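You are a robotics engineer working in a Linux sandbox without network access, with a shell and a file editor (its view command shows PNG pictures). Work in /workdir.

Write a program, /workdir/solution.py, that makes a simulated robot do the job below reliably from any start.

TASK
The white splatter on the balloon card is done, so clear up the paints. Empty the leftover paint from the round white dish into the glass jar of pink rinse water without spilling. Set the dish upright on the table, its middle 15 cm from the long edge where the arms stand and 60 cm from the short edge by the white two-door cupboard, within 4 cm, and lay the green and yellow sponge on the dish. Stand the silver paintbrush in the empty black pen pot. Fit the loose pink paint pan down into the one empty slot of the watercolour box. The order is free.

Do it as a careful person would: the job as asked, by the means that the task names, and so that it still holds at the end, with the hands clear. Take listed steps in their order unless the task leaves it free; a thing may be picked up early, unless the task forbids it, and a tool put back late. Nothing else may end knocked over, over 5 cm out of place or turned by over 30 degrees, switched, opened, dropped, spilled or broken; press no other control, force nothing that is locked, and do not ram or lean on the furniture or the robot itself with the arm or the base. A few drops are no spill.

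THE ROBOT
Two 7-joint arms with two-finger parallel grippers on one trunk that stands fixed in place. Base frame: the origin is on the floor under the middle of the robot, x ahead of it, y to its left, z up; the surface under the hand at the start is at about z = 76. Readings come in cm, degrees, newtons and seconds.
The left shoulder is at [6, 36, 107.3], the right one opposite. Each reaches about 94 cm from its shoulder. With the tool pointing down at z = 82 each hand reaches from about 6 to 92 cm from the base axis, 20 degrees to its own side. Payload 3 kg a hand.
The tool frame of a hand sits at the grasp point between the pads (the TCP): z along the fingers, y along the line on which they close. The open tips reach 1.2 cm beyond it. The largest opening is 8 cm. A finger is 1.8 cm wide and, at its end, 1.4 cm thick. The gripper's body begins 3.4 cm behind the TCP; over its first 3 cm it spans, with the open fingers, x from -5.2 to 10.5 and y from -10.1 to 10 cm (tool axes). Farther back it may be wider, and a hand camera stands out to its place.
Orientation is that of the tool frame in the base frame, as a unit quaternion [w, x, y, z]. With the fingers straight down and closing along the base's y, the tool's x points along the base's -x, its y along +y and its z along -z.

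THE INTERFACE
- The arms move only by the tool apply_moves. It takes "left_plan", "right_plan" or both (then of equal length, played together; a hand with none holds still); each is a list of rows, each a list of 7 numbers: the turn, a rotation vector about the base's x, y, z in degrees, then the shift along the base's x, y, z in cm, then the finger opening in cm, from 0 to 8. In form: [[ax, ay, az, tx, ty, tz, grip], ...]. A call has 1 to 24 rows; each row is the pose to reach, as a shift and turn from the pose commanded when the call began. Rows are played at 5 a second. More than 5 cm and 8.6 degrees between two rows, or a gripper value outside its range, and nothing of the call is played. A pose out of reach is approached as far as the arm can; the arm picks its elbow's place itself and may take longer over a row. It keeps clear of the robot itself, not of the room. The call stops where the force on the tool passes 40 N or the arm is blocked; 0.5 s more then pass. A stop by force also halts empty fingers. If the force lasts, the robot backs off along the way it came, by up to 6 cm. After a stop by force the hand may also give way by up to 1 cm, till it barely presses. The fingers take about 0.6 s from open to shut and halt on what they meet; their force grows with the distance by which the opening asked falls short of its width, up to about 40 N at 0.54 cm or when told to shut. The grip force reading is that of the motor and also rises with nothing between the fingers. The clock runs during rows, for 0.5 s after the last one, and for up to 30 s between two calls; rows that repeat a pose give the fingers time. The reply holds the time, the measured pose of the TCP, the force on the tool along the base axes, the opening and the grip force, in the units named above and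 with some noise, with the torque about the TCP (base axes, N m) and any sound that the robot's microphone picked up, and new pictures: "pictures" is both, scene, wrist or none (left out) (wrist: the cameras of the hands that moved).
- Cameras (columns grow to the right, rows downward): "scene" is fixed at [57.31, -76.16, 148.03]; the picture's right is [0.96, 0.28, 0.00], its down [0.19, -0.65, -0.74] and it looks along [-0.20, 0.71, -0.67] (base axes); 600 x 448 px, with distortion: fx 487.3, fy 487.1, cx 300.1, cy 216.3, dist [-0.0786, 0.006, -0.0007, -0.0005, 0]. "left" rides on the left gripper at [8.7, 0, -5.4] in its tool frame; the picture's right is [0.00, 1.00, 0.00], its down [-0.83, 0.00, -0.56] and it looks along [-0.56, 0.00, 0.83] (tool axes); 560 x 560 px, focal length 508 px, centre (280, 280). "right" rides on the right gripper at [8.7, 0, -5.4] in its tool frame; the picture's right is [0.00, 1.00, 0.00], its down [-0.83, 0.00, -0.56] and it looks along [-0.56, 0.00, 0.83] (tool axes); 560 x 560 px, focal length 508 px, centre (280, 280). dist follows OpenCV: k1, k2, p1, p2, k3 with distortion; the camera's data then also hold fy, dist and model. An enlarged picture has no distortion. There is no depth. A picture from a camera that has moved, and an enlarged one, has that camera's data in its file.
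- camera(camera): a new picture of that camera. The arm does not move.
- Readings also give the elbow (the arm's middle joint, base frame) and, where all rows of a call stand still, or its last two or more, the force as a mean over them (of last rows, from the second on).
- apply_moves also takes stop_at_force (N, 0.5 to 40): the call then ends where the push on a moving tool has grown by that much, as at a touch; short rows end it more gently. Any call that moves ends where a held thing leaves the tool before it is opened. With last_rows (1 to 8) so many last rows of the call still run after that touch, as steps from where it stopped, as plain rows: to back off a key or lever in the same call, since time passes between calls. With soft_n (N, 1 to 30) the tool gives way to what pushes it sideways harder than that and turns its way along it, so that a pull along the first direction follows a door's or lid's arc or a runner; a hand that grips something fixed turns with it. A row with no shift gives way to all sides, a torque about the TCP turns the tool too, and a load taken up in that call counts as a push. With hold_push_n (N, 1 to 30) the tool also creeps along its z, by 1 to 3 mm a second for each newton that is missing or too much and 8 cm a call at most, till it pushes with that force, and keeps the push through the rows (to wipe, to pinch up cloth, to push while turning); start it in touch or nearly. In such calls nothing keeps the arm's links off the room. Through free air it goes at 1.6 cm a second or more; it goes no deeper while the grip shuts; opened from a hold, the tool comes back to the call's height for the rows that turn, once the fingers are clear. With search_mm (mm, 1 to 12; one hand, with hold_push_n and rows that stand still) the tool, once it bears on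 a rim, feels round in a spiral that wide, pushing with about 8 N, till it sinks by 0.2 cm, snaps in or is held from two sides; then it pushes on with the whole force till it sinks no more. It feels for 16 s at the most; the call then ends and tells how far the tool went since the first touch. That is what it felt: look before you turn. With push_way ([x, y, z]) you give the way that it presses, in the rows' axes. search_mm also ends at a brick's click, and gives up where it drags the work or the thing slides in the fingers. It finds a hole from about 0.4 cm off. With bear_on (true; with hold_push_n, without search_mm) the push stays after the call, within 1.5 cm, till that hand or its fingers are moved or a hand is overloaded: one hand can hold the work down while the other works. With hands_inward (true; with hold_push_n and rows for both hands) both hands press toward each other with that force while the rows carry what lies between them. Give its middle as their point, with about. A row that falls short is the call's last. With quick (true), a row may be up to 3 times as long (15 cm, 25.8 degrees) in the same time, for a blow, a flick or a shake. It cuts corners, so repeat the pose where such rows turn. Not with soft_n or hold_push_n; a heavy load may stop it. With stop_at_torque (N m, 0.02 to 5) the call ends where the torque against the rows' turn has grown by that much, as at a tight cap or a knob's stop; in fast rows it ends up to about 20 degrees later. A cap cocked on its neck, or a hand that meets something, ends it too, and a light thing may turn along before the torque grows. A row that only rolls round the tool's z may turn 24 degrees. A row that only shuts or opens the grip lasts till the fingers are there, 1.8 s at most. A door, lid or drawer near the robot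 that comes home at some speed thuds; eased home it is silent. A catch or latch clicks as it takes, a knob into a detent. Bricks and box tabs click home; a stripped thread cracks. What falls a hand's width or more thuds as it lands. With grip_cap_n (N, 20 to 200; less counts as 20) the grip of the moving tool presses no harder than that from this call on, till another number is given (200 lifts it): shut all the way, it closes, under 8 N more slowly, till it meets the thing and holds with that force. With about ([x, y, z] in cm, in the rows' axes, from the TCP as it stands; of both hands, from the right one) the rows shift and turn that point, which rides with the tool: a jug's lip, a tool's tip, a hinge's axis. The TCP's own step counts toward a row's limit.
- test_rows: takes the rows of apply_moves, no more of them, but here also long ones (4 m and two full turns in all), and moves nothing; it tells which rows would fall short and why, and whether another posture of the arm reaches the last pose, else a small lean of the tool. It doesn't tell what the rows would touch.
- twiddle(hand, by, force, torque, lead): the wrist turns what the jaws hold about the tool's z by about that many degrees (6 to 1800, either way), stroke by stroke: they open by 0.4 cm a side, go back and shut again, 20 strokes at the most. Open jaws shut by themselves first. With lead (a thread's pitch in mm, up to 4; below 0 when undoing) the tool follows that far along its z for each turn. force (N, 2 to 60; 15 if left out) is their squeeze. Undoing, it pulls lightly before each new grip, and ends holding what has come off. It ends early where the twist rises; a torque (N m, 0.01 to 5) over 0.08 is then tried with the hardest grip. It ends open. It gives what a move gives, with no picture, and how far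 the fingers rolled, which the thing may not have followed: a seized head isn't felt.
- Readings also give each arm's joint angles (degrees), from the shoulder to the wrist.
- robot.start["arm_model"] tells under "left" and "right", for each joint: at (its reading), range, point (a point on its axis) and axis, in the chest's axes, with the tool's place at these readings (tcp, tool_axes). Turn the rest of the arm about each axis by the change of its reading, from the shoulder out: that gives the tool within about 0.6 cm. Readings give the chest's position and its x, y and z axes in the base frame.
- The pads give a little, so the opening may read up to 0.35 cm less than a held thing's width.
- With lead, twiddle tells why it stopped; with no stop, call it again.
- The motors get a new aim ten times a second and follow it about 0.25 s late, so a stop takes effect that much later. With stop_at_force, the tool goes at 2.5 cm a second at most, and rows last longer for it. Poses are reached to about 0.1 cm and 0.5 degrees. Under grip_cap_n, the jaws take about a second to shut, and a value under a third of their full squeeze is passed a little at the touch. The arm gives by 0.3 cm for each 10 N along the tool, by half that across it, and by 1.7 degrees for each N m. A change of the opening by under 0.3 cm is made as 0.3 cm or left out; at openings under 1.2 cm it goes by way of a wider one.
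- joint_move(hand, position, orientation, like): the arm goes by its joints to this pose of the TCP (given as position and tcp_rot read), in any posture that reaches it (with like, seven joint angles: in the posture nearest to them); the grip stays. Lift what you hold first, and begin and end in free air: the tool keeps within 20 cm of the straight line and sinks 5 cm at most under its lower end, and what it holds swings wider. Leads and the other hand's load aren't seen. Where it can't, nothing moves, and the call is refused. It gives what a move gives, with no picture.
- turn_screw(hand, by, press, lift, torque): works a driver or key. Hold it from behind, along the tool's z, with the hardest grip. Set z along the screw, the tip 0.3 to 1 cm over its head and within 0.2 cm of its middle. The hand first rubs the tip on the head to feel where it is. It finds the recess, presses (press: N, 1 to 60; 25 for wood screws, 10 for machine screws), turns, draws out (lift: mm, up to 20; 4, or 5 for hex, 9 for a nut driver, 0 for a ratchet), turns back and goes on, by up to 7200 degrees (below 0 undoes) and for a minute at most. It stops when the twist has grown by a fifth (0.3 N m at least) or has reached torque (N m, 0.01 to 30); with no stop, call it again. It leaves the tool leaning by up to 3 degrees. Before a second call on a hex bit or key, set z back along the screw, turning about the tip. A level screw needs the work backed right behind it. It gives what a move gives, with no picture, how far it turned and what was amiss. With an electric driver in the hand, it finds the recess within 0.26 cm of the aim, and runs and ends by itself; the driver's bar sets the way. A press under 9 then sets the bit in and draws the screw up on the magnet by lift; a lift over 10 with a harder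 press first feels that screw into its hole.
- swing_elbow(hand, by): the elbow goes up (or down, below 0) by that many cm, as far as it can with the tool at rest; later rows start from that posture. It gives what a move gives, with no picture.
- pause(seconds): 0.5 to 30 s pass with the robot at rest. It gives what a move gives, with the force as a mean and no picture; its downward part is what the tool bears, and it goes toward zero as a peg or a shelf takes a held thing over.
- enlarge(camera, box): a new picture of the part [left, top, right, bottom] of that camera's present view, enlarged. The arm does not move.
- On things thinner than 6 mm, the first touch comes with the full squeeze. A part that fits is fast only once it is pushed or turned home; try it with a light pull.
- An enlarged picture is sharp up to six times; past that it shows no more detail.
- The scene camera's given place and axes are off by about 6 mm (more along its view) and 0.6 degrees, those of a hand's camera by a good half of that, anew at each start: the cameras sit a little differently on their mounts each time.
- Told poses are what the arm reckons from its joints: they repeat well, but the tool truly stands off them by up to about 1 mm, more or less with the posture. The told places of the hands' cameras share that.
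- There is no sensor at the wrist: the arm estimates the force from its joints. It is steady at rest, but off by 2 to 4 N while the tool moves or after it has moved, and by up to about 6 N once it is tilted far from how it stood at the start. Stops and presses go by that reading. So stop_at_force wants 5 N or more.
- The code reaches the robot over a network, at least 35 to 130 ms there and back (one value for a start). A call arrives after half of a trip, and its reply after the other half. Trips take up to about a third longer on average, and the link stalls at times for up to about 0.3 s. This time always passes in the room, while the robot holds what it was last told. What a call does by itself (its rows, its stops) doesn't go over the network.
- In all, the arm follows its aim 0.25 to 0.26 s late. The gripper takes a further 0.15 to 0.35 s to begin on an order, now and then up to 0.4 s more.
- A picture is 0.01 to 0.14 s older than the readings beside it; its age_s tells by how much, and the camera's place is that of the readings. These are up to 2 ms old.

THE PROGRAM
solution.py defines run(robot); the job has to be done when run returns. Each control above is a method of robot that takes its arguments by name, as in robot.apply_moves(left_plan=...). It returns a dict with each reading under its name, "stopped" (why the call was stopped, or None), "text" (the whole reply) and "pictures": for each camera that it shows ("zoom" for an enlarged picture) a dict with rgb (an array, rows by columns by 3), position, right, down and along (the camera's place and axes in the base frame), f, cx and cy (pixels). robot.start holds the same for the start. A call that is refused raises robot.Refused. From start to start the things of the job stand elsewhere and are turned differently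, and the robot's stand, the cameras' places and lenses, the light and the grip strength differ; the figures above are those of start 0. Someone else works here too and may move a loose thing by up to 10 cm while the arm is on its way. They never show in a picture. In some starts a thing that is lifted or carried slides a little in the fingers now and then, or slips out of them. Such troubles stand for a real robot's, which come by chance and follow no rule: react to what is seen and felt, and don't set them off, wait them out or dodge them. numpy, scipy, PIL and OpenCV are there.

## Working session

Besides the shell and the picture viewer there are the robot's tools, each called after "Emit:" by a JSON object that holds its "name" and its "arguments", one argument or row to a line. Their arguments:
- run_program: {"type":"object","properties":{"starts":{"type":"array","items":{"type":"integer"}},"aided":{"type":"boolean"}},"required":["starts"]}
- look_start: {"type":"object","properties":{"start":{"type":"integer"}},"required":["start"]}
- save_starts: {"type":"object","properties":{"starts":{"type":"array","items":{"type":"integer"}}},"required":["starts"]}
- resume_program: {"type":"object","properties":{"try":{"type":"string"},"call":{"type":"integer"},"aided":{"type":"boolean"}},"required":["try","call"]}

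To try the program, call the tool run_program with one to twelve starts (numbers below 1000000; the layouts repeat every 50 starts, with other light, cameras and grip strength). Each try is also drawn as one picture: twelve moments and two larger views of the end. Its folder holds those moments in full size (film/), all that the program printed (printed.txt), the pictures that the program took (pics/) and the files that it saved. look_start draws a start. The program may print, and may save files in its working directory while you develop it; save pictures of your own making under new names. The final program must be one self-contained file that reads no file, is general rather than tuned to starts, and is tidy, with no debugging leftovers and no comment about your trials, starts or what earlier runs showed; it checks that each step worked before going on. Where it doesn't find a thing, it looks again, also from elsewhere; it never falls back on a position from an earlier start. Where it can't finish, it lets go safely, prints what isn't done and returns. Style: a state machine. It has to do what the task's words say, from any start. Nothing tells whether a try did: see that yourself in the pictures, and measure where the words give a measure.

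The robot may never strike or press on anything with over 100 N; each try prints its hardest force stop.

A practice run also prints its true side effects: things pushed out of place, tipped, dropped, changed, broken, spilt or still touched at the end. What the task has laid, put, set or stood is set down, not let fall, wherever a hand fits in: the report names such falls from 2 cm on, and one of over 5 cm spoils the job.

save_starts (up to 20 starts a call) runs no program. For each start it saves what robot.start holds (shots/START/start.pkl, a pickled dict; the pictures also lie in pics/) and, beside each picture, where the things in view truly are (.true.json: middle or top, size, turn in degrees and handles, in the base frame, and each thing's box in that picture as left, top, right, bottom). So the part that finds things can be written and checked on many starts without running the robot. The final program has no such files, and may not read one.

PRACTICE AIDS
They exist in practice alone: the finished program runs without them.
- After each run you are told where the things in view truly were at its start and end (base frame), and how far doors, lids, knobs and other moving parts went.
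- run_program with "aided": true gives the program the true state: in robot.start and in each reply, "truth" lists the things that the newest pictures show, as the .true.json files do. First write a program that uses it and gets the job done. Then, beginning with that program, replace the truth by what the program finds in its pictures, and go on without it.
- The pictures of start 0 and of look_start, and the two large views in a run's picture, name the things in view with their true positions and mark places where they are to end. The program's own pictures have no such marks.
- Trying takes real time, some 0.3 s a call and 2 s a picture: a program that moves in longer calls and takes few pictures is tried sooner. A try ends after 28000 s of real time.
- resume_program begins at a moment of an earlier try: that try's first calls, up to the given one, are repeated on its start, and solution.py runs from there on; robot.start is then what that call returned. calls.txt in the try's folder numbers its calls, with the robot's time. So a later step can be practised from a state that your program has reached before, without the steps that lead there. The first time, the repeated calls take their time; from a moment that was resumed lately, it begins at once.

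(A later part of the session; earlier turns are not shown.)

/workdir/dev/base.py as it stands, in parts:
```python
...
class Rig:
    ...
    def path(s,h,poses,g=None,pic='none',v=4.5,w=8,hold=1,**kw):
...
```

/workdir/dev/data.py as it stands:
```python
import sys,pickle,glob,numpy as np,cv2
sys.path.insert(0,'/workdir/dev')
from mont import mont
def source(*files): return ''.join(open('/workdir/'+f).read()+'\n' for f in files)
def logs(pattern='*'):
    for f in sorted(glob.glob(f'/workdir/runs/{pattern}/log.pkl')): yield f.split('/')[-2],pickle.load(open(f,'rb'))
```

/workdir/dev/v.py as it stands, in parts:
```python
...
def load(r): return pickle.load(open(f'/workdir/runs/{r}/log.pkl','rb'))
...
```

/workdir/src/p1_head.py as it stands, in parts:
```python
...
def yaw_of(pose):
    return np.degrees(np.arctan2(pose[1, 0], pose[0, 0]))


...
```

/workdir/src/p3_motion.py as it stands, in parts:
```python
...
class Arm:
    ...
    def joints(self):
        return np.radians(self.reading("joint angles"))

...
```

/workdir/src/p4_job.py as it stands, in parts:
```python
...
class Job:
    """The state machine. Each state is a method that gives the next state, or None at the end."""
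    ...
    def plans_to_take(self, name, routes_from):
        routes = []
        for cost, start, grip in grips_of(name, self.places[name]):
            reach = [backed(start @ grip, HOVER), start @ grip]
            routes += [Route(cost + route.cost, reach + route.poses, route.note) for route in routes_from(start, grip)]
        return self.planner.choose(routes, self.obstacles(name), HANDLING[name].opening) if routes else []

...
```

Emit:
{"name": "run_program", "arguments": {
  "starts": [33,120,180,181,182,183,184,185,186,187,188,204],
  "aided": true
}}

```text
start 33: the program ran to its end; ended at 148 s after 82 calls; force stops 0; side effects: none; picture: runs/041_start33/film.png
truly, at the start (base frame, cm): rose paint pan middle [32.8, -30.5, 76.6], turned 177.0 degrees; slot of the rose pan in the watercolour box top [78.6, -5.0, 76.8], turned -60.0 degrees; mixing dish middle [32.1, -15.2, 77.4], turned 109.0 degrees; rinsing jar middle [31.5, 31.9, 81.0], turned 58.0 degrees; craft table top [67.0, -20.0, 76.0], turned -90.0 degrees; round paintbrush middle [67.6, -20.1, 77.7], turned 90.0 degrees; pen pot top [75.8, 26.2, 76.4], turned -3.0 degrees; sponge middle [45.7, -26.3, 77.6]; ochre paint pan middle [56.7, 7.8, 77.3], turned -60.0 degrees; cobalt paint pan middle [60.4, 9.9, 77.3], turned -60.0 degrees
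truly, at the end (base frame, cm): rose paint pan middle [78.5, -4.8, 77.4], turned -60.0 degrees; slot of the rose pan in the watercolour box top [78.4, -4.7, 76.8], turned -60.0 degrees; mixing dish middle [32.1, -15.2, 77.4], turned 109.0 degrees; rinsing jar middle [31.5, 31.9, 81.0], turned 58.0 degrees; craft table top [67.0, -20.0, 76.0], turned -90.0 degrees; round paintbrush middle [67.6, -20.0, 77.7], turned 90.0 degrees; pen pot top [75.8, 26.2, 76.4], turned -3.0 degrees; sponge middle [45.7, -26.3, 77.6]; mint paint pan middle [72.0, -2.1, 77.4], turned -60.0 degrees; leaf green paint pan middle [75.6, 0.1, 77.4], turned -60.0 degrees; sky blue paint pan middle [74.8, -6.9, 77.4], turned -60.0 degrees; indigo paint pan middle [68.4, -4.3, 77.4], turned -60.0 degrees; purple paint pan middle [71.1, -9.0, 77.4], turned -60.0 degrees; teal paint pan middle [69.3, 2.6, 77.4], turned -60.0 degrees; lemon paint pan middle [72.9, 4.8, 77.4], turned -60.0 degrees; navy paint pan middle [65.6, 0.5, 77.4], turned -60.0 degrees
[cam 1.17 [-0.2  0.3 -0.2]] [cam 1.10 [ 0.2  0.2 -0.1]] @30:take_pan @44:fit_pan {err [-0.01 -0.21 -0.37]} [rel [-0.15  0.28  0.46]] [no held pan #14] [no held pan #16] [rim -0.34 tip -0.01 pan -0.97 tilt 0.5] @62:press_pan [press -0.02] [press -0.06] [pan_is_in_slot False #18] Not done: empty the dish into the jar
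Not done: set the dish at its place
Not done: lay the sponge on the dish
Not done: stand the brush in the pot
calls 82 wall 204 cpu 27

start 120: the program ran to its end; ended at 347 s after 216 calls; force stops 0; side effects: none; picture: runs/041_start120/film.png
truly, at the start (base frame, cm): rose paint pan middle [35.3, -26.1, 76.6], turned -112.0 degrees; slot of the rose pan in the watercolour box top [78.6, -5.0, 76.8], turned -60.0 degrees; mixing dish middle [26.5, -0.5, 77.4], turned 100.0 degrees; rinsing jar middle [40.9, 15.6, 81.0], turned -95.0 degrees; craft table top [67.0, -20.0, 76.0], turned -90.0 degrees; round paintbrush middle [67.6, -20.2, 77.7], turned 90.0 degrees; pen pot top [30.8, 28.6, 76.4], turned 75.0 degrees; sponge middle [27.3, -19.9, 77.6]; olive paint pan middle [64.0, 12.0, 77.3], turned -60.0 degrees; cobalt paint pan middle [60.4, 9.9, 77.3], turned -60.0 degrees; balloon card middle [64.6, -18.8, 76.0], turned -90.0 degrees; crimson paint pan middle [67.7, 14.0, 77.3], turned -60.0 degrees; ochre paint pan middle [56.7, 7.8, 77.3], turned -60.0 degrees; white paint pan middle [67.6, -11.3, 77.4], turned -60.0 degrees; pine paint pan middle [66.7, 7.2, 77.4], turned -60.0 degrees; violet paint pan middle [63.1, 5.1, 77.4], turned -60.0 degrees
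truly, at the end (base frame, cm): rose paint pan middle [77.2, -4.0, 77.4], turned 121.0 degrees; slot of the rose pan in the watercolour box top [77.2, -4.1, 76.8], turned -60.0 degrees; mixing dish middle [26.5, -0.5, 77.4], turned 100.0 degrees; rinsing jar middle [40.9, 15.6, 81.0], turned -95.0 degrees; craft table top [67.0, -20.0, 76.0], turned -90.0 degrees; round paintbrush middle [66.9, -19.7, 77.7], turned 94.0 degrees; pen pot top [30.8, 28.6, 76.4], turned 75.0 degrees; sponge middle [27.3, -19.9, 77.6]; sky blue paint pan middle [73.6, -6.2, 77.4], turned -60.0 degrees; purple paint pan middle [70.0, -8.3, 77.4], turned -60.0 degrees; mint paint pan middle [70.8, -1.5, 77.4], turned -60.0 degrees; indigo paint pan middle [67.2, -3.6, 77.4], turned -60.0 degrees; leaf green paint pan middle [74.4, 0.8, 77.4], turned -60.0 degrees; white paint pan middle [66.3, -10.5, 77.4], turned -60.0 degrees; black paint pan middle [63.6, -5.8, 77.4], turned -60.0 degrees; teal paint pan middle [68.1, 3.2, 77.4], turned -60.0 degrees
truly, parts that move: stamp press lid turns from 0 (shut) to 178 (open) degrees: -0.2 at the start, -0.2 to -0.2 on the way, -0.2 at the end
[cam 1.09 [ 0.1 -0.1 -0.1]] [cam 1.05 [0.2 0.2 0. ]] [no brush #7] @33:take_pan [no held pan #10] @46:fit_pan {err [-0.19 -0.11  0.34]} [rel [ 0.09  0.19 -0.32]] [no held pan #14] [no held pan #16] [rim 0.35 tip 0.50 pan 0.33 tilt 0.5] @62:fit_pan [no held pan #17] [rel [ 0.17  0.3  -0.33]] [no held pan #20] [no held pan #22] [rim 0.37 tip 0.46 pan 0.31 tilt 0.5] @76:fit_pan [no held pan #23] [rel [ 0.29  0.3  -0.45]] [no held pan #26] [held pan off [ 0.43 -0.01  0.48] #28] [rim 0.48 tip 0.51 pan 0.00 tilt 0.3] @90:fit_pan [no held pan #29] [rel [0.36 0.28 0.05]] [no held pan #32] [no held pan #34] [rim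 0.04 tip 0.46 pan -0.05 tilt 0.6] pan: the pan does not go into the slot
@104:recover @115:take_pan [pan_is_in_slot False #36] [pan_is_in_slot False #37] [pan_is_in_slot False #38] [no held pan #42] @156:fit_pan [no held pan #43] [rel [ 0.14  0.17 -0.43]] [no held pan #46] [no held pan #48] [rim 0.48 tip 0.51 pan 0.41 tilt 0.1] @170:fit_pan [no held pan #49] [rel [ 0.18  0.31 -0.39]] [no held pan #52] [slot_has_stayed False #53] @178:fit_pan [rel [ 0.2   0.35 -0.5 ]] [no held pan #57] [slot_has_stayed False #58] @186:fit_pan [no held pan #59] [rel [ 0.17  0.31 -0.4 ]] [no held pan #62] [no held pan #64] [rim 0.49 tip -0.02 pan -0.09 tilt 0.5] @203:press_pan [press 0.01] [press -0.01] Not done: empty the dish into the jar
Not done: set the dish at its place
Not done: lay the sponge on the dish
Not done: stand the brush in the pot
calls 216 wall 367 cpu 43

start 180: the program ran to its end; ended at 122 s after 74 calls; force stops 0; side effects: none; picture: runs/041_start180/film.png
truly, at the start (base frame, cm): rose paint pan middle [57.8, -36.4, 76.6], turned -59.0 degrees; slot of the rose pan in the watercolour box top [73.6, -10.0, 76.8], turned -60.0 degrees; mixing dish middle [27.1, -1.7, 77.4], turned 60.0 degrees; rinsing jar middle [27.7, 14.3, 81.0], turned -39.0 degrees; craft table top [62.0, -25.0, 76.0], turned -90.0 degrees; round paintbrush middle [62.6, -25.1, 77.7], turned 90.0 degrees; pen pot top [62.6, 18.5, 76.4], turned -82.0 degrees; sponge middle [26.3, -24.4, 77.6]; blank card middle [59.5, -58.5, 76.2], turned -92.0 degrees; pen pot middle [62.6, 18.5, 80.9], turned -82.0 degrees; balloon card middle [59.6, -23.8, 76.0], turned -90.0 degrees
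truly, at the end (base frame, cm): rose paint pan middle [73.3, -10.2, 77.4], turned -61.0 degrees; slot of the rose pan in the watercolour box top [73.3, -10.1, 76.8], turned -61.0 degrees; mixing dish middle [27.1, -1.7, 77.4], turned 60.0 degrees; rinsing jar middle [27.7, 14.3, 81.0], turned -39.0 degrees; craft table top [62.0, -25.0, 76.0], turned -90.0 degrees; round paintbrush middle [62.4, -25.2, 77.7], turned 91.0 degrees; pen pot top [62.6, 18.5, 76.4], turned -82.0 degrees; sponge middle [26.3, -24.4, 77.6]; sky blue paint pan middle [69.6, -12.2, 77.4], turned -61.0 degrees; purple paint pan middle [65.9, -14.2, 77.4], turned -61.0 degrees; mint paint pan middle [67.0, -7.4, 77.4], turned -61.0 degrees; indigo paint pan middle [63.3, -9.5, 77.4], turned -61.0 degrees; leaf green paint pan middle [70.6, -5.3, 77.4], turned -61.0 degrees; white paint pan middle [62.3, -16.3, 77.4], turned -61.0 degrees; black paint pan middle [59.6, -11.5, 77.4], turned -61.0 degrees; teal paint pan middle [64.3, -2.6, 77.4], turned -61.0 degrees
[cam 1.17 [-0.3 -0.   0.4]] [cam 1.11 [ 0.3  0.2 -0.6]] @30:take_pan @44:fit_pan {err [0.25 0.07 0.24]} [no held pan #11] [rel [-0.21 -0.21 -0.22]] [no held pan #14] [no held pan #16] [rim 0.31 tip 0.07 pan -0.24 tilt 0.2] @61:press_pan [press 0.05] [press 0.01] Not done: empty the dish into the jar
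Not done: set the dish at its place
Not done: lay the sponge on the dish
Not done: stand the brush in the pot
calls 74 wall 188 cpu 25

start 181: the program ran to its end; ended at 188 s after 112 calls; force stops 0; side effects: none; picture: runs/041_start181/film.png
truly, at the start (base frame, cm): rose paint pan middle [46.0, -41.6, 76.6], turned -171.0 degrees; slot of the rose pan in the watercolour box top [73.6, -10.0, 76.8], turned -60.0 degrees; mixing dish middle [40.2, -6.6, 77.4], turned -171.0 degrees; rinsing jar middle [30.8, 11.9, 81.0], turned 69.0 degrees; craft table top [62.0, -25.0, 76.0], turned -90.0 degrees; round paintbrush middle [62.6, -25.1, 77.7], turned 90.0 degrees; pen pot top [58.2, 19.6, 76.4], turned -41.0 degrees; sponge middle [34.9, -25.1, 77.6]; pen pot middle [58.2, 19.6, 80.9], turned -41.0 degrees
truly, at the end (base frame, cm): rose paint pan middle [73.8, -9.9, 77.4], turned 120.0 degrees; slot of the rose pan in the watercolour box top [73.7, -9.9, 76.8], turned -60.0 degrees; mixing dish middle [40.2, -6.6, 77.4], turned -171.0 degrees; rinsing jar middle [30.8, 11.9, 81.0], turned 69.0 degrees; craft table top [62.0, -25.0, 76.0], turned -90.0 degrees; round paintbrush middle [62.7, -25.2, 77.7], turned 89.0 degrees; pen pot top [58.2, 19.6, 76.4], turned -41.0 degrees; sponge middle [34.9, -25.1, 77.6]; sky blue paint pan middle [70.1, -12.0, 77.4], turned -60.0 degrees; purple paint pan middle [66.4, -14.1, 77.4], turned -60.0 degrees; mint paint pan middle [67.3, -7.3, 77.4], turned -60.0 degrees; indigo paint pan middle [63.7, -9.4, 77.4], turned -60.0 degrees; leaf green paint pan middle [71.0, -5.1, 77.4], turned -60.0 degrees; white paint pan middle [62.8, -16.3, 77.4], turned -60.0 degrees; black paint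 pan middle [60.0, -11.5, 77.4], turned -60.0 degrees; teal paint pan middle [64.6, -2.5, 77.4], turned -60.0 degrees
[cam 1.17 [-0.1 -0.   0. ]] [cam 1.13 [-0.2 -0.1  0.2]] @30:take_pan [find pan off [ 1.07 -0.11  0.47] #9] pan: the pan is not where it was seen
@39:relay-pan pan: the pan is not where it was seen
[no held pan #13] [no held pan #14] @69:take_pan @82:fit_pan {err [-0.15  0.09  0.28]} [rel [ 0.12  0.04 -0.31]] [no held pan #21] [no held pan #23] [rim 0.34 tip 0.03 pan -0.29 tilt 0.6] @99:press_pan [press 0.02] [press 0.00] Not done: empty the dish into the jar
Not done: set the dish at its place
Not done: lay the sponge on the dish
Not done: stand the brush in the pot
calls 112 wall 223 cpu 32

start 182: the program ran to its end; ended at 142 s after 77 calls; force stops 0; side effects: none; picture: runs/041_start182/film.png
truly, at the start (base frame, cm): rose paint pan middle [42.0, -37.0, 76.6], turned 76.0 degrees; slot of the rose pan in the watercolour box top [73.6, -10.0, 76.8], turned -60.0 degrees; mixing dish middle [25.1, -7.7, 77.4], turned -14.0 degrees; rinsing jar middle [33.7, 32.9, 81.0], turned 44.0 degrees; craft table top [62.0, -25.0, 76.0], turned -90.0 degrees; round paintbrush middle [62.6, -25.1, 77.7], turned 90.0 degrees; pen pot top [24.7, 20.1, 76.4], turned 83.0 degrees; sponge middle [36.8, -23.6, 77.6]; crimson paint pan middle [62.7, 9.1, 77.3], turned -60.0 degrees; olive paint pan middle [59.0, 7.0, 77.3], turned -60.0 degrees; cobalt paint pan middle [55.4, 4.9, 77.3], turned -60.0 degrees; orange paint pan middle [65.4, 4.3, 77.3], turned -60.0 degrees; pine paint pan middle [61.7, 2.2, 77.4], turned -60.0 degrees; ochre paint pan middle [51.7, 2.8, 77.3], turned -60.0 degrees; violet paint pan middle [58.1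, 0.1, 77.4], turned -60.0 degrees; rust paint pan middle [54.4, -2.0, 77.4], turned -60.0 degrees
truly, at the end (base frame, cm): rose paint pan middle [73.2, -9.9, 77.4], turned -61.0 degrees; slot of the rose pan in the watercolour box top [73.2, -9.9, 76.8], turned -61.0 degrees; mixing dish middle [25.1, -7.7, 77.4], turned -14.0 degrees; rinsing jar middle [33.7, 32.9, 81.0], turned 44.0 degrees; craft table top [62.0, -25.0, 76.0], turned -90.0 degrees; round paintbrush middle [62.3, -25.1, 77.7], turned 91.0 degrees; pen pot top [24.7, 20.1, 76.4], turned 83.0 degrees; sponge middle [36.8, -23.6, 77.6]; sky blue paint pan middle [69.5, -12.0, 77.4], turned -61.0 degrees; purple paint pan middle [65.8, -14.1, 77.4], turned -61.0 degrees; mint paint pan middle [66.8, -7.2, 77.4], turned -61.0 degrees; indigo paint pan middle [63.2, -9.3, 77.4], turned -61.0 degrees; leaf green paint pan middle [70.4, -5.1, 77.4], turned -61.0 degrees; white paint pan middle [62.2, -16.2, 77.4], turned -61.0 degrees; black paint pan middle [59.5, -11.4, 77.4], turned -61.0 degrees; teal paint pan middle [64.1, -2.5, 77.4], turned -61.0 degrees
[cam 1.12 [ 0.1 -0.1 -0.1]] [cam 1.04 [-0.3 -0.3  0.7]] @32:take_pan @45:fit_pan {err [ 0.19 -0.21 -0.26]} [rel [-0.32  0.17  0.21]] [no held pan #14] [no held pan #16] [rim -0.49 tip -0.02 pan -0.76 tilt 0.2] @64:press_pan [press -0.10] [press -0.11] Not done: empty the dish into the jar
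Not done: set the dish at its place
Not done: lay the sponge on the dish
Not done: stand the brush in the pot
calls 77 wall 196 cpu 27

start 183: the program ran to its end; ended at 199 s after 117 calls; force stops 0; side effects: none; picture: runs/041_start183/film.png
truly, at the start (base frame, cm): rose paint pan middle [32.8, -30.5, 76.6], turned 177.0 degrees; slot of the rose pan in the watercolour box top [78.6, -5.0, 76.8], turned -60.0 degrees; mixing dish middle [32.1, -15.2, 77.4], turned 109.0 degrees; rinsing jar middle [31.5, 31.9, 81.0], turned 58.0 degrees; craft table top [67.0, -20.0, 76.0], turned -90.0 degrees; round paintbrush middle [67.6, -20.2, 77.7], turned 90.0 degrees; pen pot top [75.8, 26.2, 76.4], turned -3.0 degrees; sponge middle [45.7, -26.3, 77.6]
truly, at the end (base frame, cm): rose paint pan middle [78.7, -5.1, 77.4], turned -60.0 degrees; slot of the rose pan in the watercolour box top [78.7, -5.1, 76.8], turned -60.0 degrees; mixing dish middle [32.1, -15.2, 77.4], turned 109.0 degrees; rinsing jar middle [31.5, 31.9, 81.0], turned 58.0 degrees; craft table top [67.0, -20.0, 76.0], turned -90.0 degrees; round paintbrush middle [67.7, -20.2, 77.7], turned 90.0 degrees; pen pot top [75.8, 26.2, 76.4], turned -3.0 degrees; sponge middle [45.7, -26.3, 77.6]; sky blue paint pan middle [75.0, -7.2, 77.4], turned -60.0 degrees; purple paint pan middle [71.3, -9.2, 77.4], turned -60.0 degrees; mint paint pan middle [72.3, -2.4, 77.4], turned -60.0 degrees; indigo paint pan middle [68.6, -4.5, 77.4], turned -60.0 degrees; leaf green paint pan middle [75.9, -0.3, 77.4], turned -60.0 degrees; white paint pan middle [67.7, -11.3, 77.4], turned -60.0 degrees; black paint pan middle [65.0, -6.6, 77.4], turned -60.0 degrees; teal paint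 pan middle [69.6, 2.4, 77.4], turned -60.0 degrees
[cam 1.14 [-0.3  0.2 -0.5]] [cam 1.18 [-0.3  0.1  0.1]] @32:take_pan @47:fit_pan {err [-0.15  0.15 -0.43]} [rel [ 0.28 -0.08  0.44]] pan: the right arm was stopped: the pose is out of reach
@54:recover putting the pan back: the pan cannot be set down there in this grip
putting the pan back: the pan cannot be set down there in this grip
putting the pan back: the pan cannot be set down there in this grip
putting the pan back: the pan cannot be set down there in this grip
putting the pan back: the pan cannot be set down there in this grip
putting the pan back: the pan cannot be set down there in this grip
putting the pan back: the pan cannot be set down there in this grip
putting the pan back: the pan cannot be set down there in this grip
putting the pan back: the pan cannot be set down there in this grip
putting the pan back: the pan cannot be set down there in this grip
putting the pan back: the pan cannot be set down there in this grip
putting the pan back: the pan cannot be set down there in this grip
putting the pan back: the pan cannot be set down there in this grip
@59:take_pan [no held pan #17] @87:fit_pan [rel [ 0.11 -0.11  0.38]] [no held pan #21] [no held pan #23] [rim -0.22 tip 0.00 pan -1.14 tilt 0.3] @104:press_pan [press -0.03] [press -0.04] Not done: empty the dish into the jar
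Not done: set the dish at its place
Not done: lay the sponge on the dish
Not done: stand the brush in the pot
calls 117 wall 234 cpu 31

start 184: the program ran to its end; ended at 144 s after 88 calls; force stops 0; side effects: none; picture: runs/041_start184/film.png
truly, at the start (base frame, cm): rose paint pan middle [58.0, -24.8, 76.6], turned 115.0 degrees; slot of the rose pan in the watercolour box top [78.6, 0.0, 76.8], turned -60.0 degrees; mixing dish middle [44.6, -12.6, 77.4], turned -9.0 degrees; rinsing jar middle [45.1, 40.6, 81.0], turned -133.0 degrees; craft table top [67.0, -15.0, 76.0], turned -90.0 degrees; round paintbrush middle [67.6, -15.2, 77.7], turned 90.0 degrees; sponge middle [33.6, -20.1, 77.6]; olive paint pan middle [64.0, 17.0, 77.3], turned -60.0 degrees; crimson paint pan middle [67.7, 19.0, 77.3], turned -60.0 degrees; cobalt paint pan middle [60.4, 14.9, 77.3], turned -60.0 degrees; ochre paint pan middle [56.7, 12.8, 77.3], turned -60.0 degrees; pine paint pan middle [66.7, 12.2, 77.4], turned -60.0 degrees; orange paint pan middle [70.4, 14.3, 77.3], turned -60.0 degrees
truly, at the end (base frame, cm): rose paint pan middle [78.2, 0.3, 77.4], turned 120.0 degrees; slot of the rose pan in the watercolour box top [78.2, 0.2, 76.8], turned -60.0 degrees; mixing dish middle [44.6, -12.6, 77.4], turned -9.0 degrees; rinsing jar middle [45.1, 40.6, 81.0], turned -133.0 degrees; craft table top [67.0, -15.0, 76.0], turned -90.0 degrees; round paintbrush middle [67.4, -15.0, 77.7], turned 91.0 degrees; pen pot top [32.6, 21.7, 76.4], turned 90.0 degrees; sponge middle [33.6, -20.1, 77.6]; sky blue paint pan middle [74.6, -1.9, 77.4], turned -60.0 degrees; purple paint pan middle [70.9, -4.0, 77.4], turned -60.0 degrees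; mint paint pan middle [71.8, 2.8, 77.4], turned -60.0 degrees; indigo paint pan middle [68.2, 0.7, 77.4], turned -60.0 degrees; leaf green paint pan middle [75.4, 5.0, 77.4], turned -60.0 degrees; white paint pan middle [67.2, -6.1, 77.4], turned -60.0 degrees; black paint pan middle [64.5, -1.4, 77.4], turned -60.0 degrees; teal paint pan middle [69.1, 7.6, 77.4], turned -60.0 degrees
[cam 1.13 [-0.3 -0.1 -0.9]] [cam 1.11 [-0.1 -0.  -0.6]] @31:take_pan [no held pan #10] @44:fit_pan {err [-0.12 -0.08  0.34]} [no held pan #11] [rel [ 0.03  0.12 -0.38]] [no held pan #14] [rim 0.43 tip 0.47 pan 0.31 tilt 4.5] @58:fit_pan [no held pan #17] [rel [ 0.01  0.19 -0.39]] [no held pan #20] [no held pan #22] [rim 0.45 tip 0.02 pan -0.16 tilt 0.5] @75:press_pan [press 0.02] [press -0.01] Not done: empty the dish into the jar
Not done: set the dish at its place
Not done: lay the sponge on the dish
Not done: stand the brush in the pot
calls 88 wall 213 cpu 28

start 185: the program ran to its end; ended at 139 s after 77 calls; force stops 0; side effects: none; picture: runs/041_start185/film.png
truly, at the start (base frame, cm): rose paint pan middle [46.4, -35.6, 76.6], turned -117.0 degrees; slot of the rose pan in the watercolour box top [73.6, -10.0, 76.8], turned -60.0 degrees; mixing dish middle [41.0, -18.7, 77.4], turned -157.0 degrees; rinsing jar middle [25.5, 13.8, 81.0], turned -38.0 degrees; craft table top [62.0, -25.0, 76.0], turned -90.0 degrees; round paintbrush middle [62.6, -25.1, 77.7], turned 90.0 degrees; pen pot top [61.8, 21.9, 76.4], turned 101.0 degrees; sponge middle [25.3, -22.8, 77.6]; pen pot middle [61.8, 21.9, 80.9], turned 101.0 degrees; cobalt paint pan middle [55.4, 4.9, 77.3], turned -60.0 degrees; olive paint pan middle [59.0, 7.0, 77.3], turned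 -60.0 degrees; ochre paint pan middle [51.7, 2.8, 77.3], turned -60.0 degrees; crimson paint pan middle [62.7, 9.1, 77.3], turned -60.0 degrees; violet paint pan middle [58.1, 0.1, 77.4], turned -60.0 degrees; pine paint pan middle [61.7, 2.2, 77.4], turned -60.0 degrees; rust paint pan middle [54.4, -2.0, 77.4], turned -60.0 degrees
truly, at the end (base frame, cm): rose paint pan middle [73.4, -9.8, 77.4], turned 120.0 degrees; slot of the rose pan in the watercolour box top [73.5, -10.0, 76.8], turned -60.0 degrees; mixing dish middle [41.0, -18.7, 77.4], turned -157.0 degrees; rinsing jar middle [25.5, 13.8, 81.0], turned -38.0 degrees; craft table top [62.0, -25.0, 76.0], turned -90.0 degrees; round paintbrush middle [62.5, -25.1, 77.7], turned 91.0 degrees; pen pot top [61.8, 21.9, 76.4], turned 101.0 degrees; sponge middle [25.3, -22.8, 77.6]; sky blue paint pan middle [69.8, -12.0, 77.4], turned -60.0 degrees; purple paint pan middle [66.1, -14.1, 77.4], turned -60.0 degrees; mint paint pan middle [67.1, -7.3, 77.4], turned -60.0 degrees; indigo paint pan middle [63.4, -9.4, 77.4], turned -60.0 degrees; leaf green paint pan middle [70.7, -5.0, 77.4], turned -60.0 degrees; white paint pan middle [62.4, -16.2, 77.4], turned -60.0 degrees; black paint pan middle [59.7, -11.4, 77.4], turned -60.0 degrees; teal paint pan middle [64.4, -2.5, 77.4], turned -60.0 degrees
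truly, parts that move: water mister trigger turns from 0 (shut) to 20 (open) degrees: -0 at the start, -0 to -0 on the way, -0 at the end
[cam 1.11 [ 0.  -0.  -0.3]] [cam 1.13 [ 0.2 -0.6  0. ]] @32:take_pan @45:fit_pan {err [-0.02 -0.11 -0.07]} [rel [-0.03  0.14  0.02]] [no held pan #14] [no held pan #16] [rim 0.01 tip 0.00 pan -0.63 tilt 0.2] @64:press_pan [press -0.06] [press -0.06] Not done: empty the dish into the jar
Not done: set the dish at its place
Not done: lay the sponge on the dish
Not done: stand the brush in the pot
calls 77 wall 204 cpu 26

start 186: the program ran to its end; ended at 129 s after 76 calls; force stops 0; side effects: none; picture: runs/041_start186/film.png
truly, at the start (base frame, cm): rose paint pan middle [50.3, -33.2, 76.6], turned -160.0 degrees; slot of the rose pan in the watercolour box top [73.6, -5.0, 76.8], turned -60.0 degrees; mixing dish middle [30.5, -10.2, 77.4], turned -33.0 degrees; rinsing jar middle [26.3, 29.1, 81.0], turned -16.0 degrees; craft table top [62.0, -20.0, 76.0], turned -90.0 degrees; round paintbrush middle [62.6, -20.1, 77.7], turned 90.0 degrees; pen pot top [39.4, 36.4, 76.4], turned -6.0 degrees; sponge middle [24.4, -25.6, 77.6]; crimson paint pan middle [62.7, 14.1, 77.3], turned -60.0 degrees; olive paint pan middle [59.0, 12.0, 77.3], turned -60.0 degrees; cobalt paint pan middle [55.4, 9.9, 77.3], turned -60.0 degrees; orange paint pan middle [65.4, 9.3, 77.3], turned -60.0 degrees; pine paint pan middle [61.7, 7.2, 77.4], turned -60.0 degrees; ochre paint pan middle [51.7, 7.8, 77.3], turned -60.0 degrees; violet paint pan middle [58.1, 5.1, 77.4], turned -60.0 degrees; rust paint pan middle [54.4, 3.0, 77.4], turned -60.0 degrees
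truly, at the end (base frame, cm): rose paint pan middle [73.6, -4.9, 77.4], turned -60.0 degrees; slot of the rose pan in the watercolour box top [73.6, -5.0, 76.8], turned -60.0 degrees; mixing dish middle [30.5, -10.2, 77.4], turned -33.0 degrees; rinsing jar middle [26.3, 29.1, 81.0], turned -16.0 degrees; craft table top [62.0, -20.0, 76.0], turned -90.0 degrees; round paintbrush middle [62.6, -20.2, 77.7], turned 90.0 degrees; pen pot top [39.4, 36.4, 76.4], turned -6.0 degrees; sponge middle [24.4, -25.6, 77.6]; sky blue paint pan middle [69.9, -7.1, 77.4], turned -60.0 degrees; purple paint pan middle [66.3, -9.2, 77.4], turned -60.0 degrees; mint paint pan middle [67.2, -2.3, 77.4], turned -60.0 degrees; indigo paint pan middle [63.5, -4.4, 77.4], turned -60.0 degrees; leaf green paint pan middle [70.8, -0.1, 77.4], turned -60.0 degrees; white paint pan middle [62.6, -11.3, 77.4], turned -60.0 degrees; black paint pan middle [59.9, -6.5, 77.4], turned -60.0 degrees; teal paint pan middle [64.5, 2.5, 77.4], turned -60.0 degrees
[cam 1.10 [-0.2  0.2 -0.2]] [cam 1.13 [-0.1  0.   0.2]] @32:take_pan @45:fit_pan {err [-0.01  0.14  0.33]} [rel [ 0.09 -0.09 -0.29]] [no held pan #14] [no held pan #16] [rim 0.39 tip 0.05 pan -0.20 tilt 0.3] @63:press_pan [press -0.01] [press -0.03] Not done: empty the dish into the jar
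Not done: set the dish at its place
Not done: lay the sponge on the dish
Not done: stand the brush in the pot
calls 76 wall 196 cpu 26

start 187: the program ran to its end; ended at 134 s after 84 calls; force stops 0; side effects: none; picture: runs/041_start187/film.png
truly, at the start (base frame, cm): rose paint pan middle [39.8, 1.5, 76.6], turned -112.0 degrees; slot of the rose pan in the watercolour box top [73.6, 0.0, 76.8], turned -60.0 degrees; mixing dish middle [23.1, -7.2, 77.4], turned -121.0 degrees; rinsing jar middle [30.0, 39.6, 81.0], turned -177.0 degrees; craft table top [62.0, -15.0, 76.0], turned -90.0 degrees; round paintbrush middle [62.6, -15.2, 77.7], turned 90.0 degrees; pen pot top [35.1, 24.3, 76.4], turned -98.0 degrees; sponge middle [37.6, -10.3, 77.6]; balloon card middle [59.6, -13.8, 76.0], turned -90.0 degrees; white paint pan middle [62.6, -6.3, 77.4], turned -60.0 degrees; black paint pan middle [59.8, -1.5, 77.4], turned -60.0 degrees; purple paint pan middle [66.2, -4.2, 77.4], turned -60.0 degrees; sepia paint pan middle [57.1, 3.3, 77.4], turned -60.0 degrees; indigo paint pan middle [63.5, 0.6, 77.4], turned -60.0 degrees; crimson paint pan middle [62.7, 19.0, 77.3], turned -60.0 degrees; navy paint pan middle [60.8, 5.3, 77.4], turned -60.0 degrees
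truly, at the end (base frame, cm): rose paint pan middle [73.6, 0.1, 77.4], turned -60.0 degrees; slot of the rose pan in the watercolour box top [73.7, 0.0, 76.8], turned -60.0 degrees; mixing dish middle [23.1, -7.2, 77.4], turned -121.0 degrees; rinsing jar middle [30.0, 39.6, 81.0], turned -177.0 degrees; craft table top [62.0, -15.0, 76.0], turned -90.0 degrees; round paintbrush middle [62.7, -15.2, 77.7], turned 90.0 degrees; pen pot top [35.1, 24.3, 76.4], turned -98.0 degrees; sponge middle [37.6, -10.3, 77.6]; sky blue paint pan middle [70.0, -2.1, 77.4], turned -60.0 degrees; purple paint pan middle [66.3, -4.2, 77.4], turned -60.0 degrees; mint paint pan middle [67.3, 2.7, 77.4], turned -60.0 degrees; indigo paint pan middle [63.6, 0.6, 77.4], turned -60.0 degrees; leaf green paint pan middle [70.9, 4.9, 77.4], turned -60.0 degrees; white paint pan middle [62.7, -6.3, 77.4], turned -60.0 degrees; black paint pan middle [60.0, -1.5, 77.4], turned -60.0 degrees; teal paint pan middle [64.5, 7.4, 77.4], turned -60.0 degrees
truly, parts that move: tags drawer slides from 0 (shut) to 105 (open) mm: 0 at the start, 0 to 0 on the way, 0 at the end
[cam 1.12 [-0.4  0.1  0.4]] [cam 1.18 [0.2 0.4 0.7]] @33:take_pan [find pan off [2.03 0.25 0.05] #9] pan: the pan is not where it was seen
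@54:fit_pan {err [-0.18  0.01  0.39]} [rel [ 0.05  0.04 -0.33]] [no held pan #16] [no held pan #18] [rim 0.43 tip 0.01 pan -0.18 tilt 0.5] @71:press_pan [press -0.03] [press -0.04] Not done: empty the dish into the jar
Not done: set the dish at its place
Not done: lay the sponge on the dish
Not done: stand the brush in the pot
calls 84 wall 206 cpu 30

start 188: the program ran to its end; ended at 207 s after 124 calls; force stops 0; side effects: none; picture: runs/041_start188/film.png
truly, at the start (base frame, cm): rose paint pan middle [44.8, -35.1, 76.6], turned 120.0 degrees; slot of the rose pan in the watercolour box top [83.6, -5.0, 76.8], turned -60.0 degrees; mixing dish middle [39.8, -1.3, 77.4], turned -137.0 degrees; rinsing jar middle [50.2, 32.0, 81.0], turned 97.0 degrees; craft table top [72.0, -20.0, 76.0], turned -90.0 degrees; round paintbrush middle [72.6, -20.1, 77.7], turned 90.0 degrees; sponge middle [46.0, -24.1, 77.6]; cobalt paint pan middle [65.4, 9.9, 77.3], turned -60.0 degrees; ochre paint pan middle [61.7, 7.8, 77.3], turned -60.0 degrees; olive paint pan middle [69.0, 12.0, 77.3], turned -60.0 degrees; pen pot middle [74.9, 28.1, 80.9], turned 7.0 degrees; balloon card middle [69.6, -18.8, 76.0], turned -90.0 degrees
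truly, at the end (base frame, cm): rose paint pan middle [82.4, -4.1, 77.4], turned -60.0 degrees; slot of the rose pan in the watercolour box top [82.4, -4.2, 76.8], turned -60.0 degrees; mixing dish middle [39.8, -1.3, 77.4], turned -137.0 degrees; rinsing jar middle [50.2, 32.0, 81.0], turned 97.0 degrees; craft table top [72.0, -20.0, 76.0], turned -90.0 degrees; round paintbrush middle [71.9, -19.6, 77.7], turned 94.0 degrees; pen pot top [74.9, 28.1, 76.4], turned 7.0 degrees; sponge middle [46.0, -24.1, 77.6]; sky blue paint pan middle [78.7, -6.3, 77.4], turned -60.0 degrees; purple paint pan middle [75.1, -8.4, 77.4], turned -60.0 degrees; mint paint pan middle [76.0, -1.6, 77.4], turned -60.0 degrees; indigo paint pan middle [72.3, -3.7, 77.4], turned -60.0 degrees; leaf green paint pan middle [79.5, 0.7, 77.4], turned -60.0 degrees; white paint pan middle [71.4, -10.6, 77.4], turned -60.0 degrees; black paint pan middle [68.7, -5.8, 77.4], turned -60.0 degrees; teal paint pan middle [73.2, 3.1, 77.4], turned -60.0 degrees
[cam 1.18 [-0.4  0.   0.4]] [cam 1.15 [-0.3 -0.2 -0.4]] @31:take_pan [no held pan #10] @51:fit_pan {err [-0.14 -0.09  0.29]} [rel [ 0.05  0.19 -0.28]] [no held pan #14] [no held pan #16] [rim 0.37 tip 0.51 pan 0.28 tilt 0.2] @66:fit_pan [no held pan #17] [rel [ 0.14  0.31 -0.38]] [no held pan #22] [rim 0.33 tip 0.49 pan 0.18 tilt 0.4] @80:fit_pan [no held pan #23] [rel [ 0.06  0.35 -0.28]] [no held pan #26] [no held pan #28] [rim 0.39 tip 0.50 pan 0.24 tilt 0.3] @94:fit_pan [no held pan #29] [rel [ 0.08  0.29 -0.25]] [no held pan #32] [no held pan #34] [rim 0.34 tip -0.01 pan -0.30 tilt 0.2] @111:press_pan [press 0.00] [press -0.02] Not done: empty the dish into the jar
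Not done: set the dish at its place
Not done: lay the sponge on the dish
Not done: stand the brush in the pot
calls 124 wall 262 cpu 31

start 204: the program ran to its end; ended at 410 s after 280 calls; force stops 0; side effects: none; picture: runs/041_start204/film.png
truly, at the start (base frame, cm): rose paint pan middle [45.2, 0.2, 76.6], turned 175.0 degrees; slot of the rose pan in the watercolour box top [83.6, -5.0, 76.8], turned -60.0 degrees; mixing dish middle [34.4, 4.0, 77.4], turned -131.0 degrees; rinsing jar middle [47.3, 28.8, 81.0], turned -179.0 degrees; craft table top [72.0, -20.0, 76.0], turned -90.0 degrees; round paintbrush middle [72.6, -20.1, 77.7], turned 90.0 degrees; sponge middle [30.9, -17.1, 77.6]; pen pot middle [75.9, 25.3, 80.9], turned -41.0 degrees; watercolour box lid middle [67.0, 48.5, 76.7], turned -87.0 degrees; large wash brush middle [86.2, 51.6, 86.3], turned -74.0 degrees; crimson paint pan middle [72.7, 14.1, 77.3], turned -60.0 degrees; olive paint pan middle [69.0, 12.0, 77.3], turned -60.0 degrees; fine detail brush middle [83.7, 55.8, 84.8], turned 107.0 degrees; cobalt paint pan middle [65.4, 9.9, 77.3], turned -60.0 degrees
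truly, at the end (base frame, cm): rose paint pan middle [82.1, -3.9, 77.4], turned -59.0 degrees; slot of the rose pan in the watercolour box top [82.1, -4.0, 76.8], turned -59.0 degrees; mixing dish middle [34.4, 4.0, 77.4], turned -131.0 degrees; rinsing jar middle [47.3, 28.8, 81.0], turned -179.0 degrees; craft table top [72.0, -20.0, 76.0], turned -90.0 degrees; round paintbrush middle [71.8, -19.5, 77.7], turned 94.0 degrees; pen pot top [75.9, 25.3, 76.4], turned -41.0 degrees; sponge middle [30.9, -17.1, 77.6]; sky blue paint pan middle [78.5, -6.1, 77.4], turned -59.0 degrees; purple paint pan middle [74.9, -8.3, 77.4], turned -59.0 degrees; mint paint pan middle [75.7, -1.4, 77.4], turned -59.0 degrees; indigo paint pan middle [72.1, -3.5, 77.4], turned -59.0 degrees; leaf green paint pan middle [79.3, 0.9, 77.4], turned -59.0 degrees; white paint pan middle [71.2, -10.4, 77.4], turned -59.0 degrees; black paint pan middle [68.4, -5.7, 77.4], turned -59.0 degrees; teal paint pan middle [72.9, 3.3, 77.4], turned -59.0 degrees
truly, parts that move: heat tool switch slides from 0 (shut) to 10 (open) mm: 0 at the start, 0 to 0 on the way, 0 at the end
[cam 1.15 [-0.3  0.1  0.1]] [cam 1.20 [ 0.2 -0.2 -0.5]] @31:take_pan @44:fit_pan {err [-0.13 -0.22  0.36]} [no held pan #11] [rel [-0.08  0.29 -0.4 ]] [no held pan #14] [no held pan #16] [rim 0.46 tip 0.57 pan 0.40 tilt 0.2] @59:fit_pan [rel [ 0.15  0.47 -0.43]] [no held pan #20] [slot_has_stayed False #21] @67:fit_pan [no held pan #22] [rel [ 0.09  0.49 -0.37]] [no held pan #25] [slot_has_stayed False #26] @75:fit_pan [no held pan #27] [rel [ 0.11  0.52 -0.37]] [no held pan #30] [slot_has_stayed False #31] pan: the pan does not go into the slot
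@83:recover @96:take_pan [pan_is_in_slot False #33] [pan_is_in_slot False #34] [pan_is_in_slot False #35] @137:fit_pan [rel [ 0.13  0.42 -0.38]] [no held pan #43] [no held pan #45] [rim 0.51 tip 0.64 pan 0.38 tilt 0.3] @152:fit_pan [no held pan #46] [rel [ 0.1   0.42 -0.35]] [no held pan #49] [no held pan #51] [rim 0.46 tip 0.64 pan 0.35 tilt 0.2] @166:fit_pan [no held pan #52] [rel [ 0.    0.53 -0.44]] [no held pan #55] [slot_has_stayed False #56] @174:fit_pan [rel [ 0.12  0.41 -0.46]] [no held pan #60] [slot_has_stayed False #61] pan: the pan does not go into the slot
@182:recover @194:take_pan [pan_is_in_slot False #63] [pan_is_in_slot False #64] [pan_is_in_slot False #65] @233:fit_pan [rel [ 0.1   0.41 -0.51]] [no held pan #73] [slot_has_stayed False #74] @242:fit_pan [no held pan #75] [rel [ 0.06  0.4  -0.49]] [no held pan #78] [slot_has_stayed False #79] @250:fit_pan [rel [ 0.04  0.33 -0.52]] [no held pan #85] [rim 0.65 tip 0.21 pan -0.19 tilt 0.2] @267:press_pan [press 0.04] [press 0.02] Not done: empty the dish into the jar
Not done: set the dish at its place
Not done: lay the sponge on the dish
Not done: stand the brush in the pot
calls 280 wall 378 cpu 50
```

```bash
cd /workdir/dev && export OMP_NUM_THREADS=1 && python3 - <<'E'
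from v import *
L=load('041_start183')
for i,e in enumerate(L[8:17],8): print(i,e['call'],e['mode'],e['arm'],np.degrees(e['joints']).round(),e['tool'][:3,3],round(yaw_of(e['tool'])))
st=pickle.load(open('/workdir/shots/0/start.pkl','rb')); print(st['arm_model']['right']['range'])
E
sed -n 46,60p ../runs/041_start183/calls.txt | tr '\n' ';'; ls ../runs/041_start183/pics | sed -n 1,200p | grep json | tr '\n' ' ' | cut -c1-500
```

```text
8 40 look_at right [-71.  70. 102. 158. -71. 101.  -0.] [ 33.01 -24.14  90.71] -93
9 42 look_at right [-85.   3. 106. 166. -48.  35. -21.] [ 32.79 -28.44  81.63] -93
10 47 find_held right [-79.  -1.  97. 168. -47.  31. -24.] [ 32.85 -30.1   80.98] -93
11 51 find_held right [-137.  -41.  163.  102.   35.   16. -208.] [71.48 -5.01 85.61] 29
12 52 watch left [-98.  25.  -1. 117.  36. 132.  21.] [ 13.89  70.56 102.23] 126
13 53 look_at right [-137.  -41.  163.  102.   35.   16. -208.] [71.48 -5.01 85.61] 29
14 69 overview left [  32.   20.    5.   87.  -29.   48. -129.] [ 68.76  -4.7  116.61] 0
15 80 look_at right [  16.   25.    8.  117.   -5.   14. -181.] [67.5  -7.68 92.65] 29
16 82 look_at right [  18.   41.    6.  105.   -9.   10. -179.] [71.39 -5.73 83.63] 29
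[[-164.0, 164.0], [-99.0, 99.0], [-164.0, 164.0], [6.0, 174.0], [-164.0, 164.0], [-33.0, 179.0], [-209.0, 119.0]]
46 86.1 s apply_moves;47 86.2 s camera;48 86.6 s test_rows;49 91.0 s apply_moves;50 95.1 s apply_moves;51 95.2 s camera;52 95.7 s camera;53 95.8 s camera;54 97.1 s apply_moves;55 98.7 s pause;56 101.0 s apply_moves;57 102.8 s apply_moves;58 104.5 s apply_moves;59 105.7 s apply_moves;60 107.9 s joint_move;000_left.json 000_right.json 000_scene.json 009_left.json 011_left.json 015_left.json 018_left.json 022_left.json 032_right.json 034_right.json 040_right.json 050_right.json 053_right.json 059_right.json 064_right.json 065_left.json 066_right.json 087_left.json 100_right.json 103_right.json 109_right.json 112_right.json 113_left.json 114_right.json 116_right.json 117_right.json 123_right.json 132_right.json 143_right.json 
```

```bash
cd /workdir/dev && export OMP_NUM_THREADS=1 && sed -n 1,40p offline.py; python3 - <<'E'
from v import *
import collections
A=[]
for r,L in logs('03[0-4]*'):
    for i,e in enumerate(L):
        if e['held'] and e['mode']=='find_held': A.append((np.degrees(e['joints']),r,i,e['held'][0]))
J=np.array([a[0] for a in A]); print(len(J)); print(np.percentile(np.abs(J),[50,90,97,100],axis=0).round())
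for a in A:
    if abs(a[0][2])>75: print(a[1][1:],a[2],a[3],a[0].round().astype(int))
E
```

```text
import sys,pickle,json,time,numpy as np
src=''.join(open(f).read()+'\n' for f in ['src/p1_head.py','src/p3_motion.py','src/p4_job.py','dev/truth_eyes.py'])
exec(compile(src,'all','exec'))
class Fake:
    Refused=RuntimeError
    def __init__(s,st): s.start=st
def load(k):
    st=pickle.load(open(f'shots/{k}/start.pkl','rb')); truth=[]
    for c in('scene','left','right'): truth+=json.load(open(f'shots/{k}/pics/000_{c}.true.json'))['things']
    j=Job(Fake(st))
    for n in NAMES:
        p=truth_pose(n,truth)
        if p is not None: j.places[n]=p
    c=j.places['corner']
    j.places.setdefault('box',c@frame(55.6,-70,1.95,30)); j.places.setdefault('brush',c@frame(44.6,-85.1,1.7,90)@turn(Y,-10)@shift(-10.65))
    return j
if __name__=='__main__':
  np.set_printoptions(precision=1,suppress=True,linewidth=200)
  for k in map(int,sys.argv[1:]):
    j=load(k); out=f'{k:2d} '
    if k==0:
        for a in j.arms.values(): print(a.name,a.kinematics.forward(a.parked[None])[0][0][:3].round(2))
        print(CAMERA.round(2))
    for n,f,need in(('pan',j.pan_routes,'box'),('dish',j.pour_routes,'jar'),('dish',j.dish_routes,'corner'),('sponge',j.sponge_routes,'dish'),('brush',j.brush_routes,'pot')):
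        if n not in j.places or need not in j.places: out+=f'| {n} unseen       '; continue
        if n=='sponge': j.places['dish']=j.places['corner']@shift(*DISH_GOAL)
        t=time.process_time(); p=j.plans_to_take(n,f); t=time.process_time()-t
        out+=f'| {n} '+(f'{p[0].arm.name[0]} {p[0].cost:4.1f} n{len(p):3d}' if p else 'NONE       ')+f' {t:3.1f}s '
        if n!='dish': j.done.add(n)
    print(out,flush=True)
388
[[ 25.  28.  14. 115.  28.  44.  89.]
 [ 53.  61.  32. 150.  52.  72. 160.]
 [ 68.  68.  54. 155.  63.  77. 170.]
 [118.  82. 114. 167. 118.  90. 190.]]
30_start122 21 dish [-118   44  114  159  -35   77  -67]
30_start122 30 dish [-118   40  102  154  -44   76  -77]
31_start160 22 dish [-94  50 106 154 -43  85 -65]
34_start201 22 dish [-111   52  108  159  -38   80  -51]
34_start201 31 dish [-117   54  100  156  -48   83  -59]
```

```bash
cd /workdir/dev && export OMP_NUM_THREADS=1 OPENBLAS_NUM_THREADS=1 && cat > plan.py <<'E'
import sys,time; sys.path.insert(0,'/workdir/dev')
from data import *
exec(source('src/p1_head.py','src/p2_vision.py','src/p3_motion.py','src/p4_job.py'))
np.set_printoptions(precision=1,suppress=True,linewidth=200)
class Fake:
    Refused=RuntimeError
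    def __init__(s,st): s.start=st
ST=pickle.load(open('/workdir/shots/0/start.pkl','rb'))
def job(run,i=8,seed=0):
    L=pickle.load(open(f'/workdir/runs/{run}/log.pkl','rb')); j=Job(Fake(ST)); j.places.update(L[i]['places']); j.planner.random=np.random.default_rng(seed); return j
if __name__=='__main__':
  for run,n in(('041_start183','pan'),('030_start122','dish'),('031_start160','dish'),('034_start201','dish')):
    for seed in range(3):
        j=job(run,seed=seed); p=j.plans_to_take(n,j.pan_routes if n=='pan' else j.pour_routes)
        print(run,n,len(p),' | '.join('%s %.1f j3=%.0f j4=%.0f'%(q.arm.name[0],q.cost,*np.degrees(q.joints[2:4])) for q in p[:5]))
E
python3 plan.py
```

```text
041_start183 pan 6 r 6.9 j3=-10 j4=164 | r 7.5 j3=-44 j4=159 | r 7.7 j3=-42 j4=166 | r 8.1 j3=98 j4=153 | l 8.7 j3=43 j4=123
041_start183 pan 6 r 6.5 j3=-45 j4=162 | r 7.6 j3=-33 j4=160 | r 7.9 j3=-35 j4=166 | r 8.4 j3=-11 j4=157 | l 8.7 j3=45 j4=122
041_start183 pan 6 r 6.6 j3=-38 j4=163 | r 7.4 j3=56 j4=162 | r 7.9 j3=-36 j4=166 | r 8.4 j3=-3 j4=157 | l 8.7 j3=45 j4=122
030_start122 dish 34 l 3.9 j3=-28 j4=125 | l 3.9 j3=-17 j4=91 | l 4.0 j3=-3 j4=90 | l 4.0 j3=-3 j4=102 | l 4.0 j3=-12 j4=94
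030_start122 dish 37 l 3.9 j3=16 j4=126 | l 4.0 j3=1 j4=94 | l 4.0 j3=-63 j4=87 | l 4.0 j3=-13 j4=102 | l 4.2 j3=61 j4=114
030_start122 dish 39 l 3.8 j3=1 j4=91 | l 3.9 j3=-15 j4=125 | l 4.0 j3=-4 j4=94 | l 4.0 j3=0 j4=102 | l 4.0 j3=-11 j4=102
031_start160 dish 26 l 3.4 j3=1 j4=121 | l 3.6 j3=14 j4=122 | l 3.7 j3=-18 j4=126 | l 3.8 j3=-33 j4=123 | l 4.1 j3=-44 j4=123
031_start160 dish 26 l 3.5 j3=11 j4=121 | l 3.6 j3=-0 j4=126 | l 3.6 j3=12 j4=122 | l 3.7 j3=6 j4=133 | l 3.9 j3=-14 j4=123
031_start160 dish 29 l 3.5 j3=10 j4=121 | l 3.5 j3=-8 j4=123 | l 3.6 j3=-39 j4=123 | l 3.7 j3=9 j4=126 | l 3.7 j3=32 j4=122
034_start201 dish 46 l 4.3 j3=14 j4=106 | l 4.3 j3=77 j4=133 | l 4.5 j3=9 j4=144 | l 4.5 j3=12 j4=81 | l 4.5 j3=4 j4=119
034_start201 dish 45 l 4.3 j3=12 j4=106 | l 4.5 j3=3 j4=81 | l 4.5 j3=55 j4=120 | l 4.6 j3=20 j4=144 | l 4.6 j3=-25 j4=93
034_start201 dish 47 l 4.3 j3=11 j4=106 | l 4.4 j3=81 j4=146 | l 4.4 j3=-55 j4=79 | l 4.5 j3=2 j4=119 | l 4.6 j3=-4 j4=93
```

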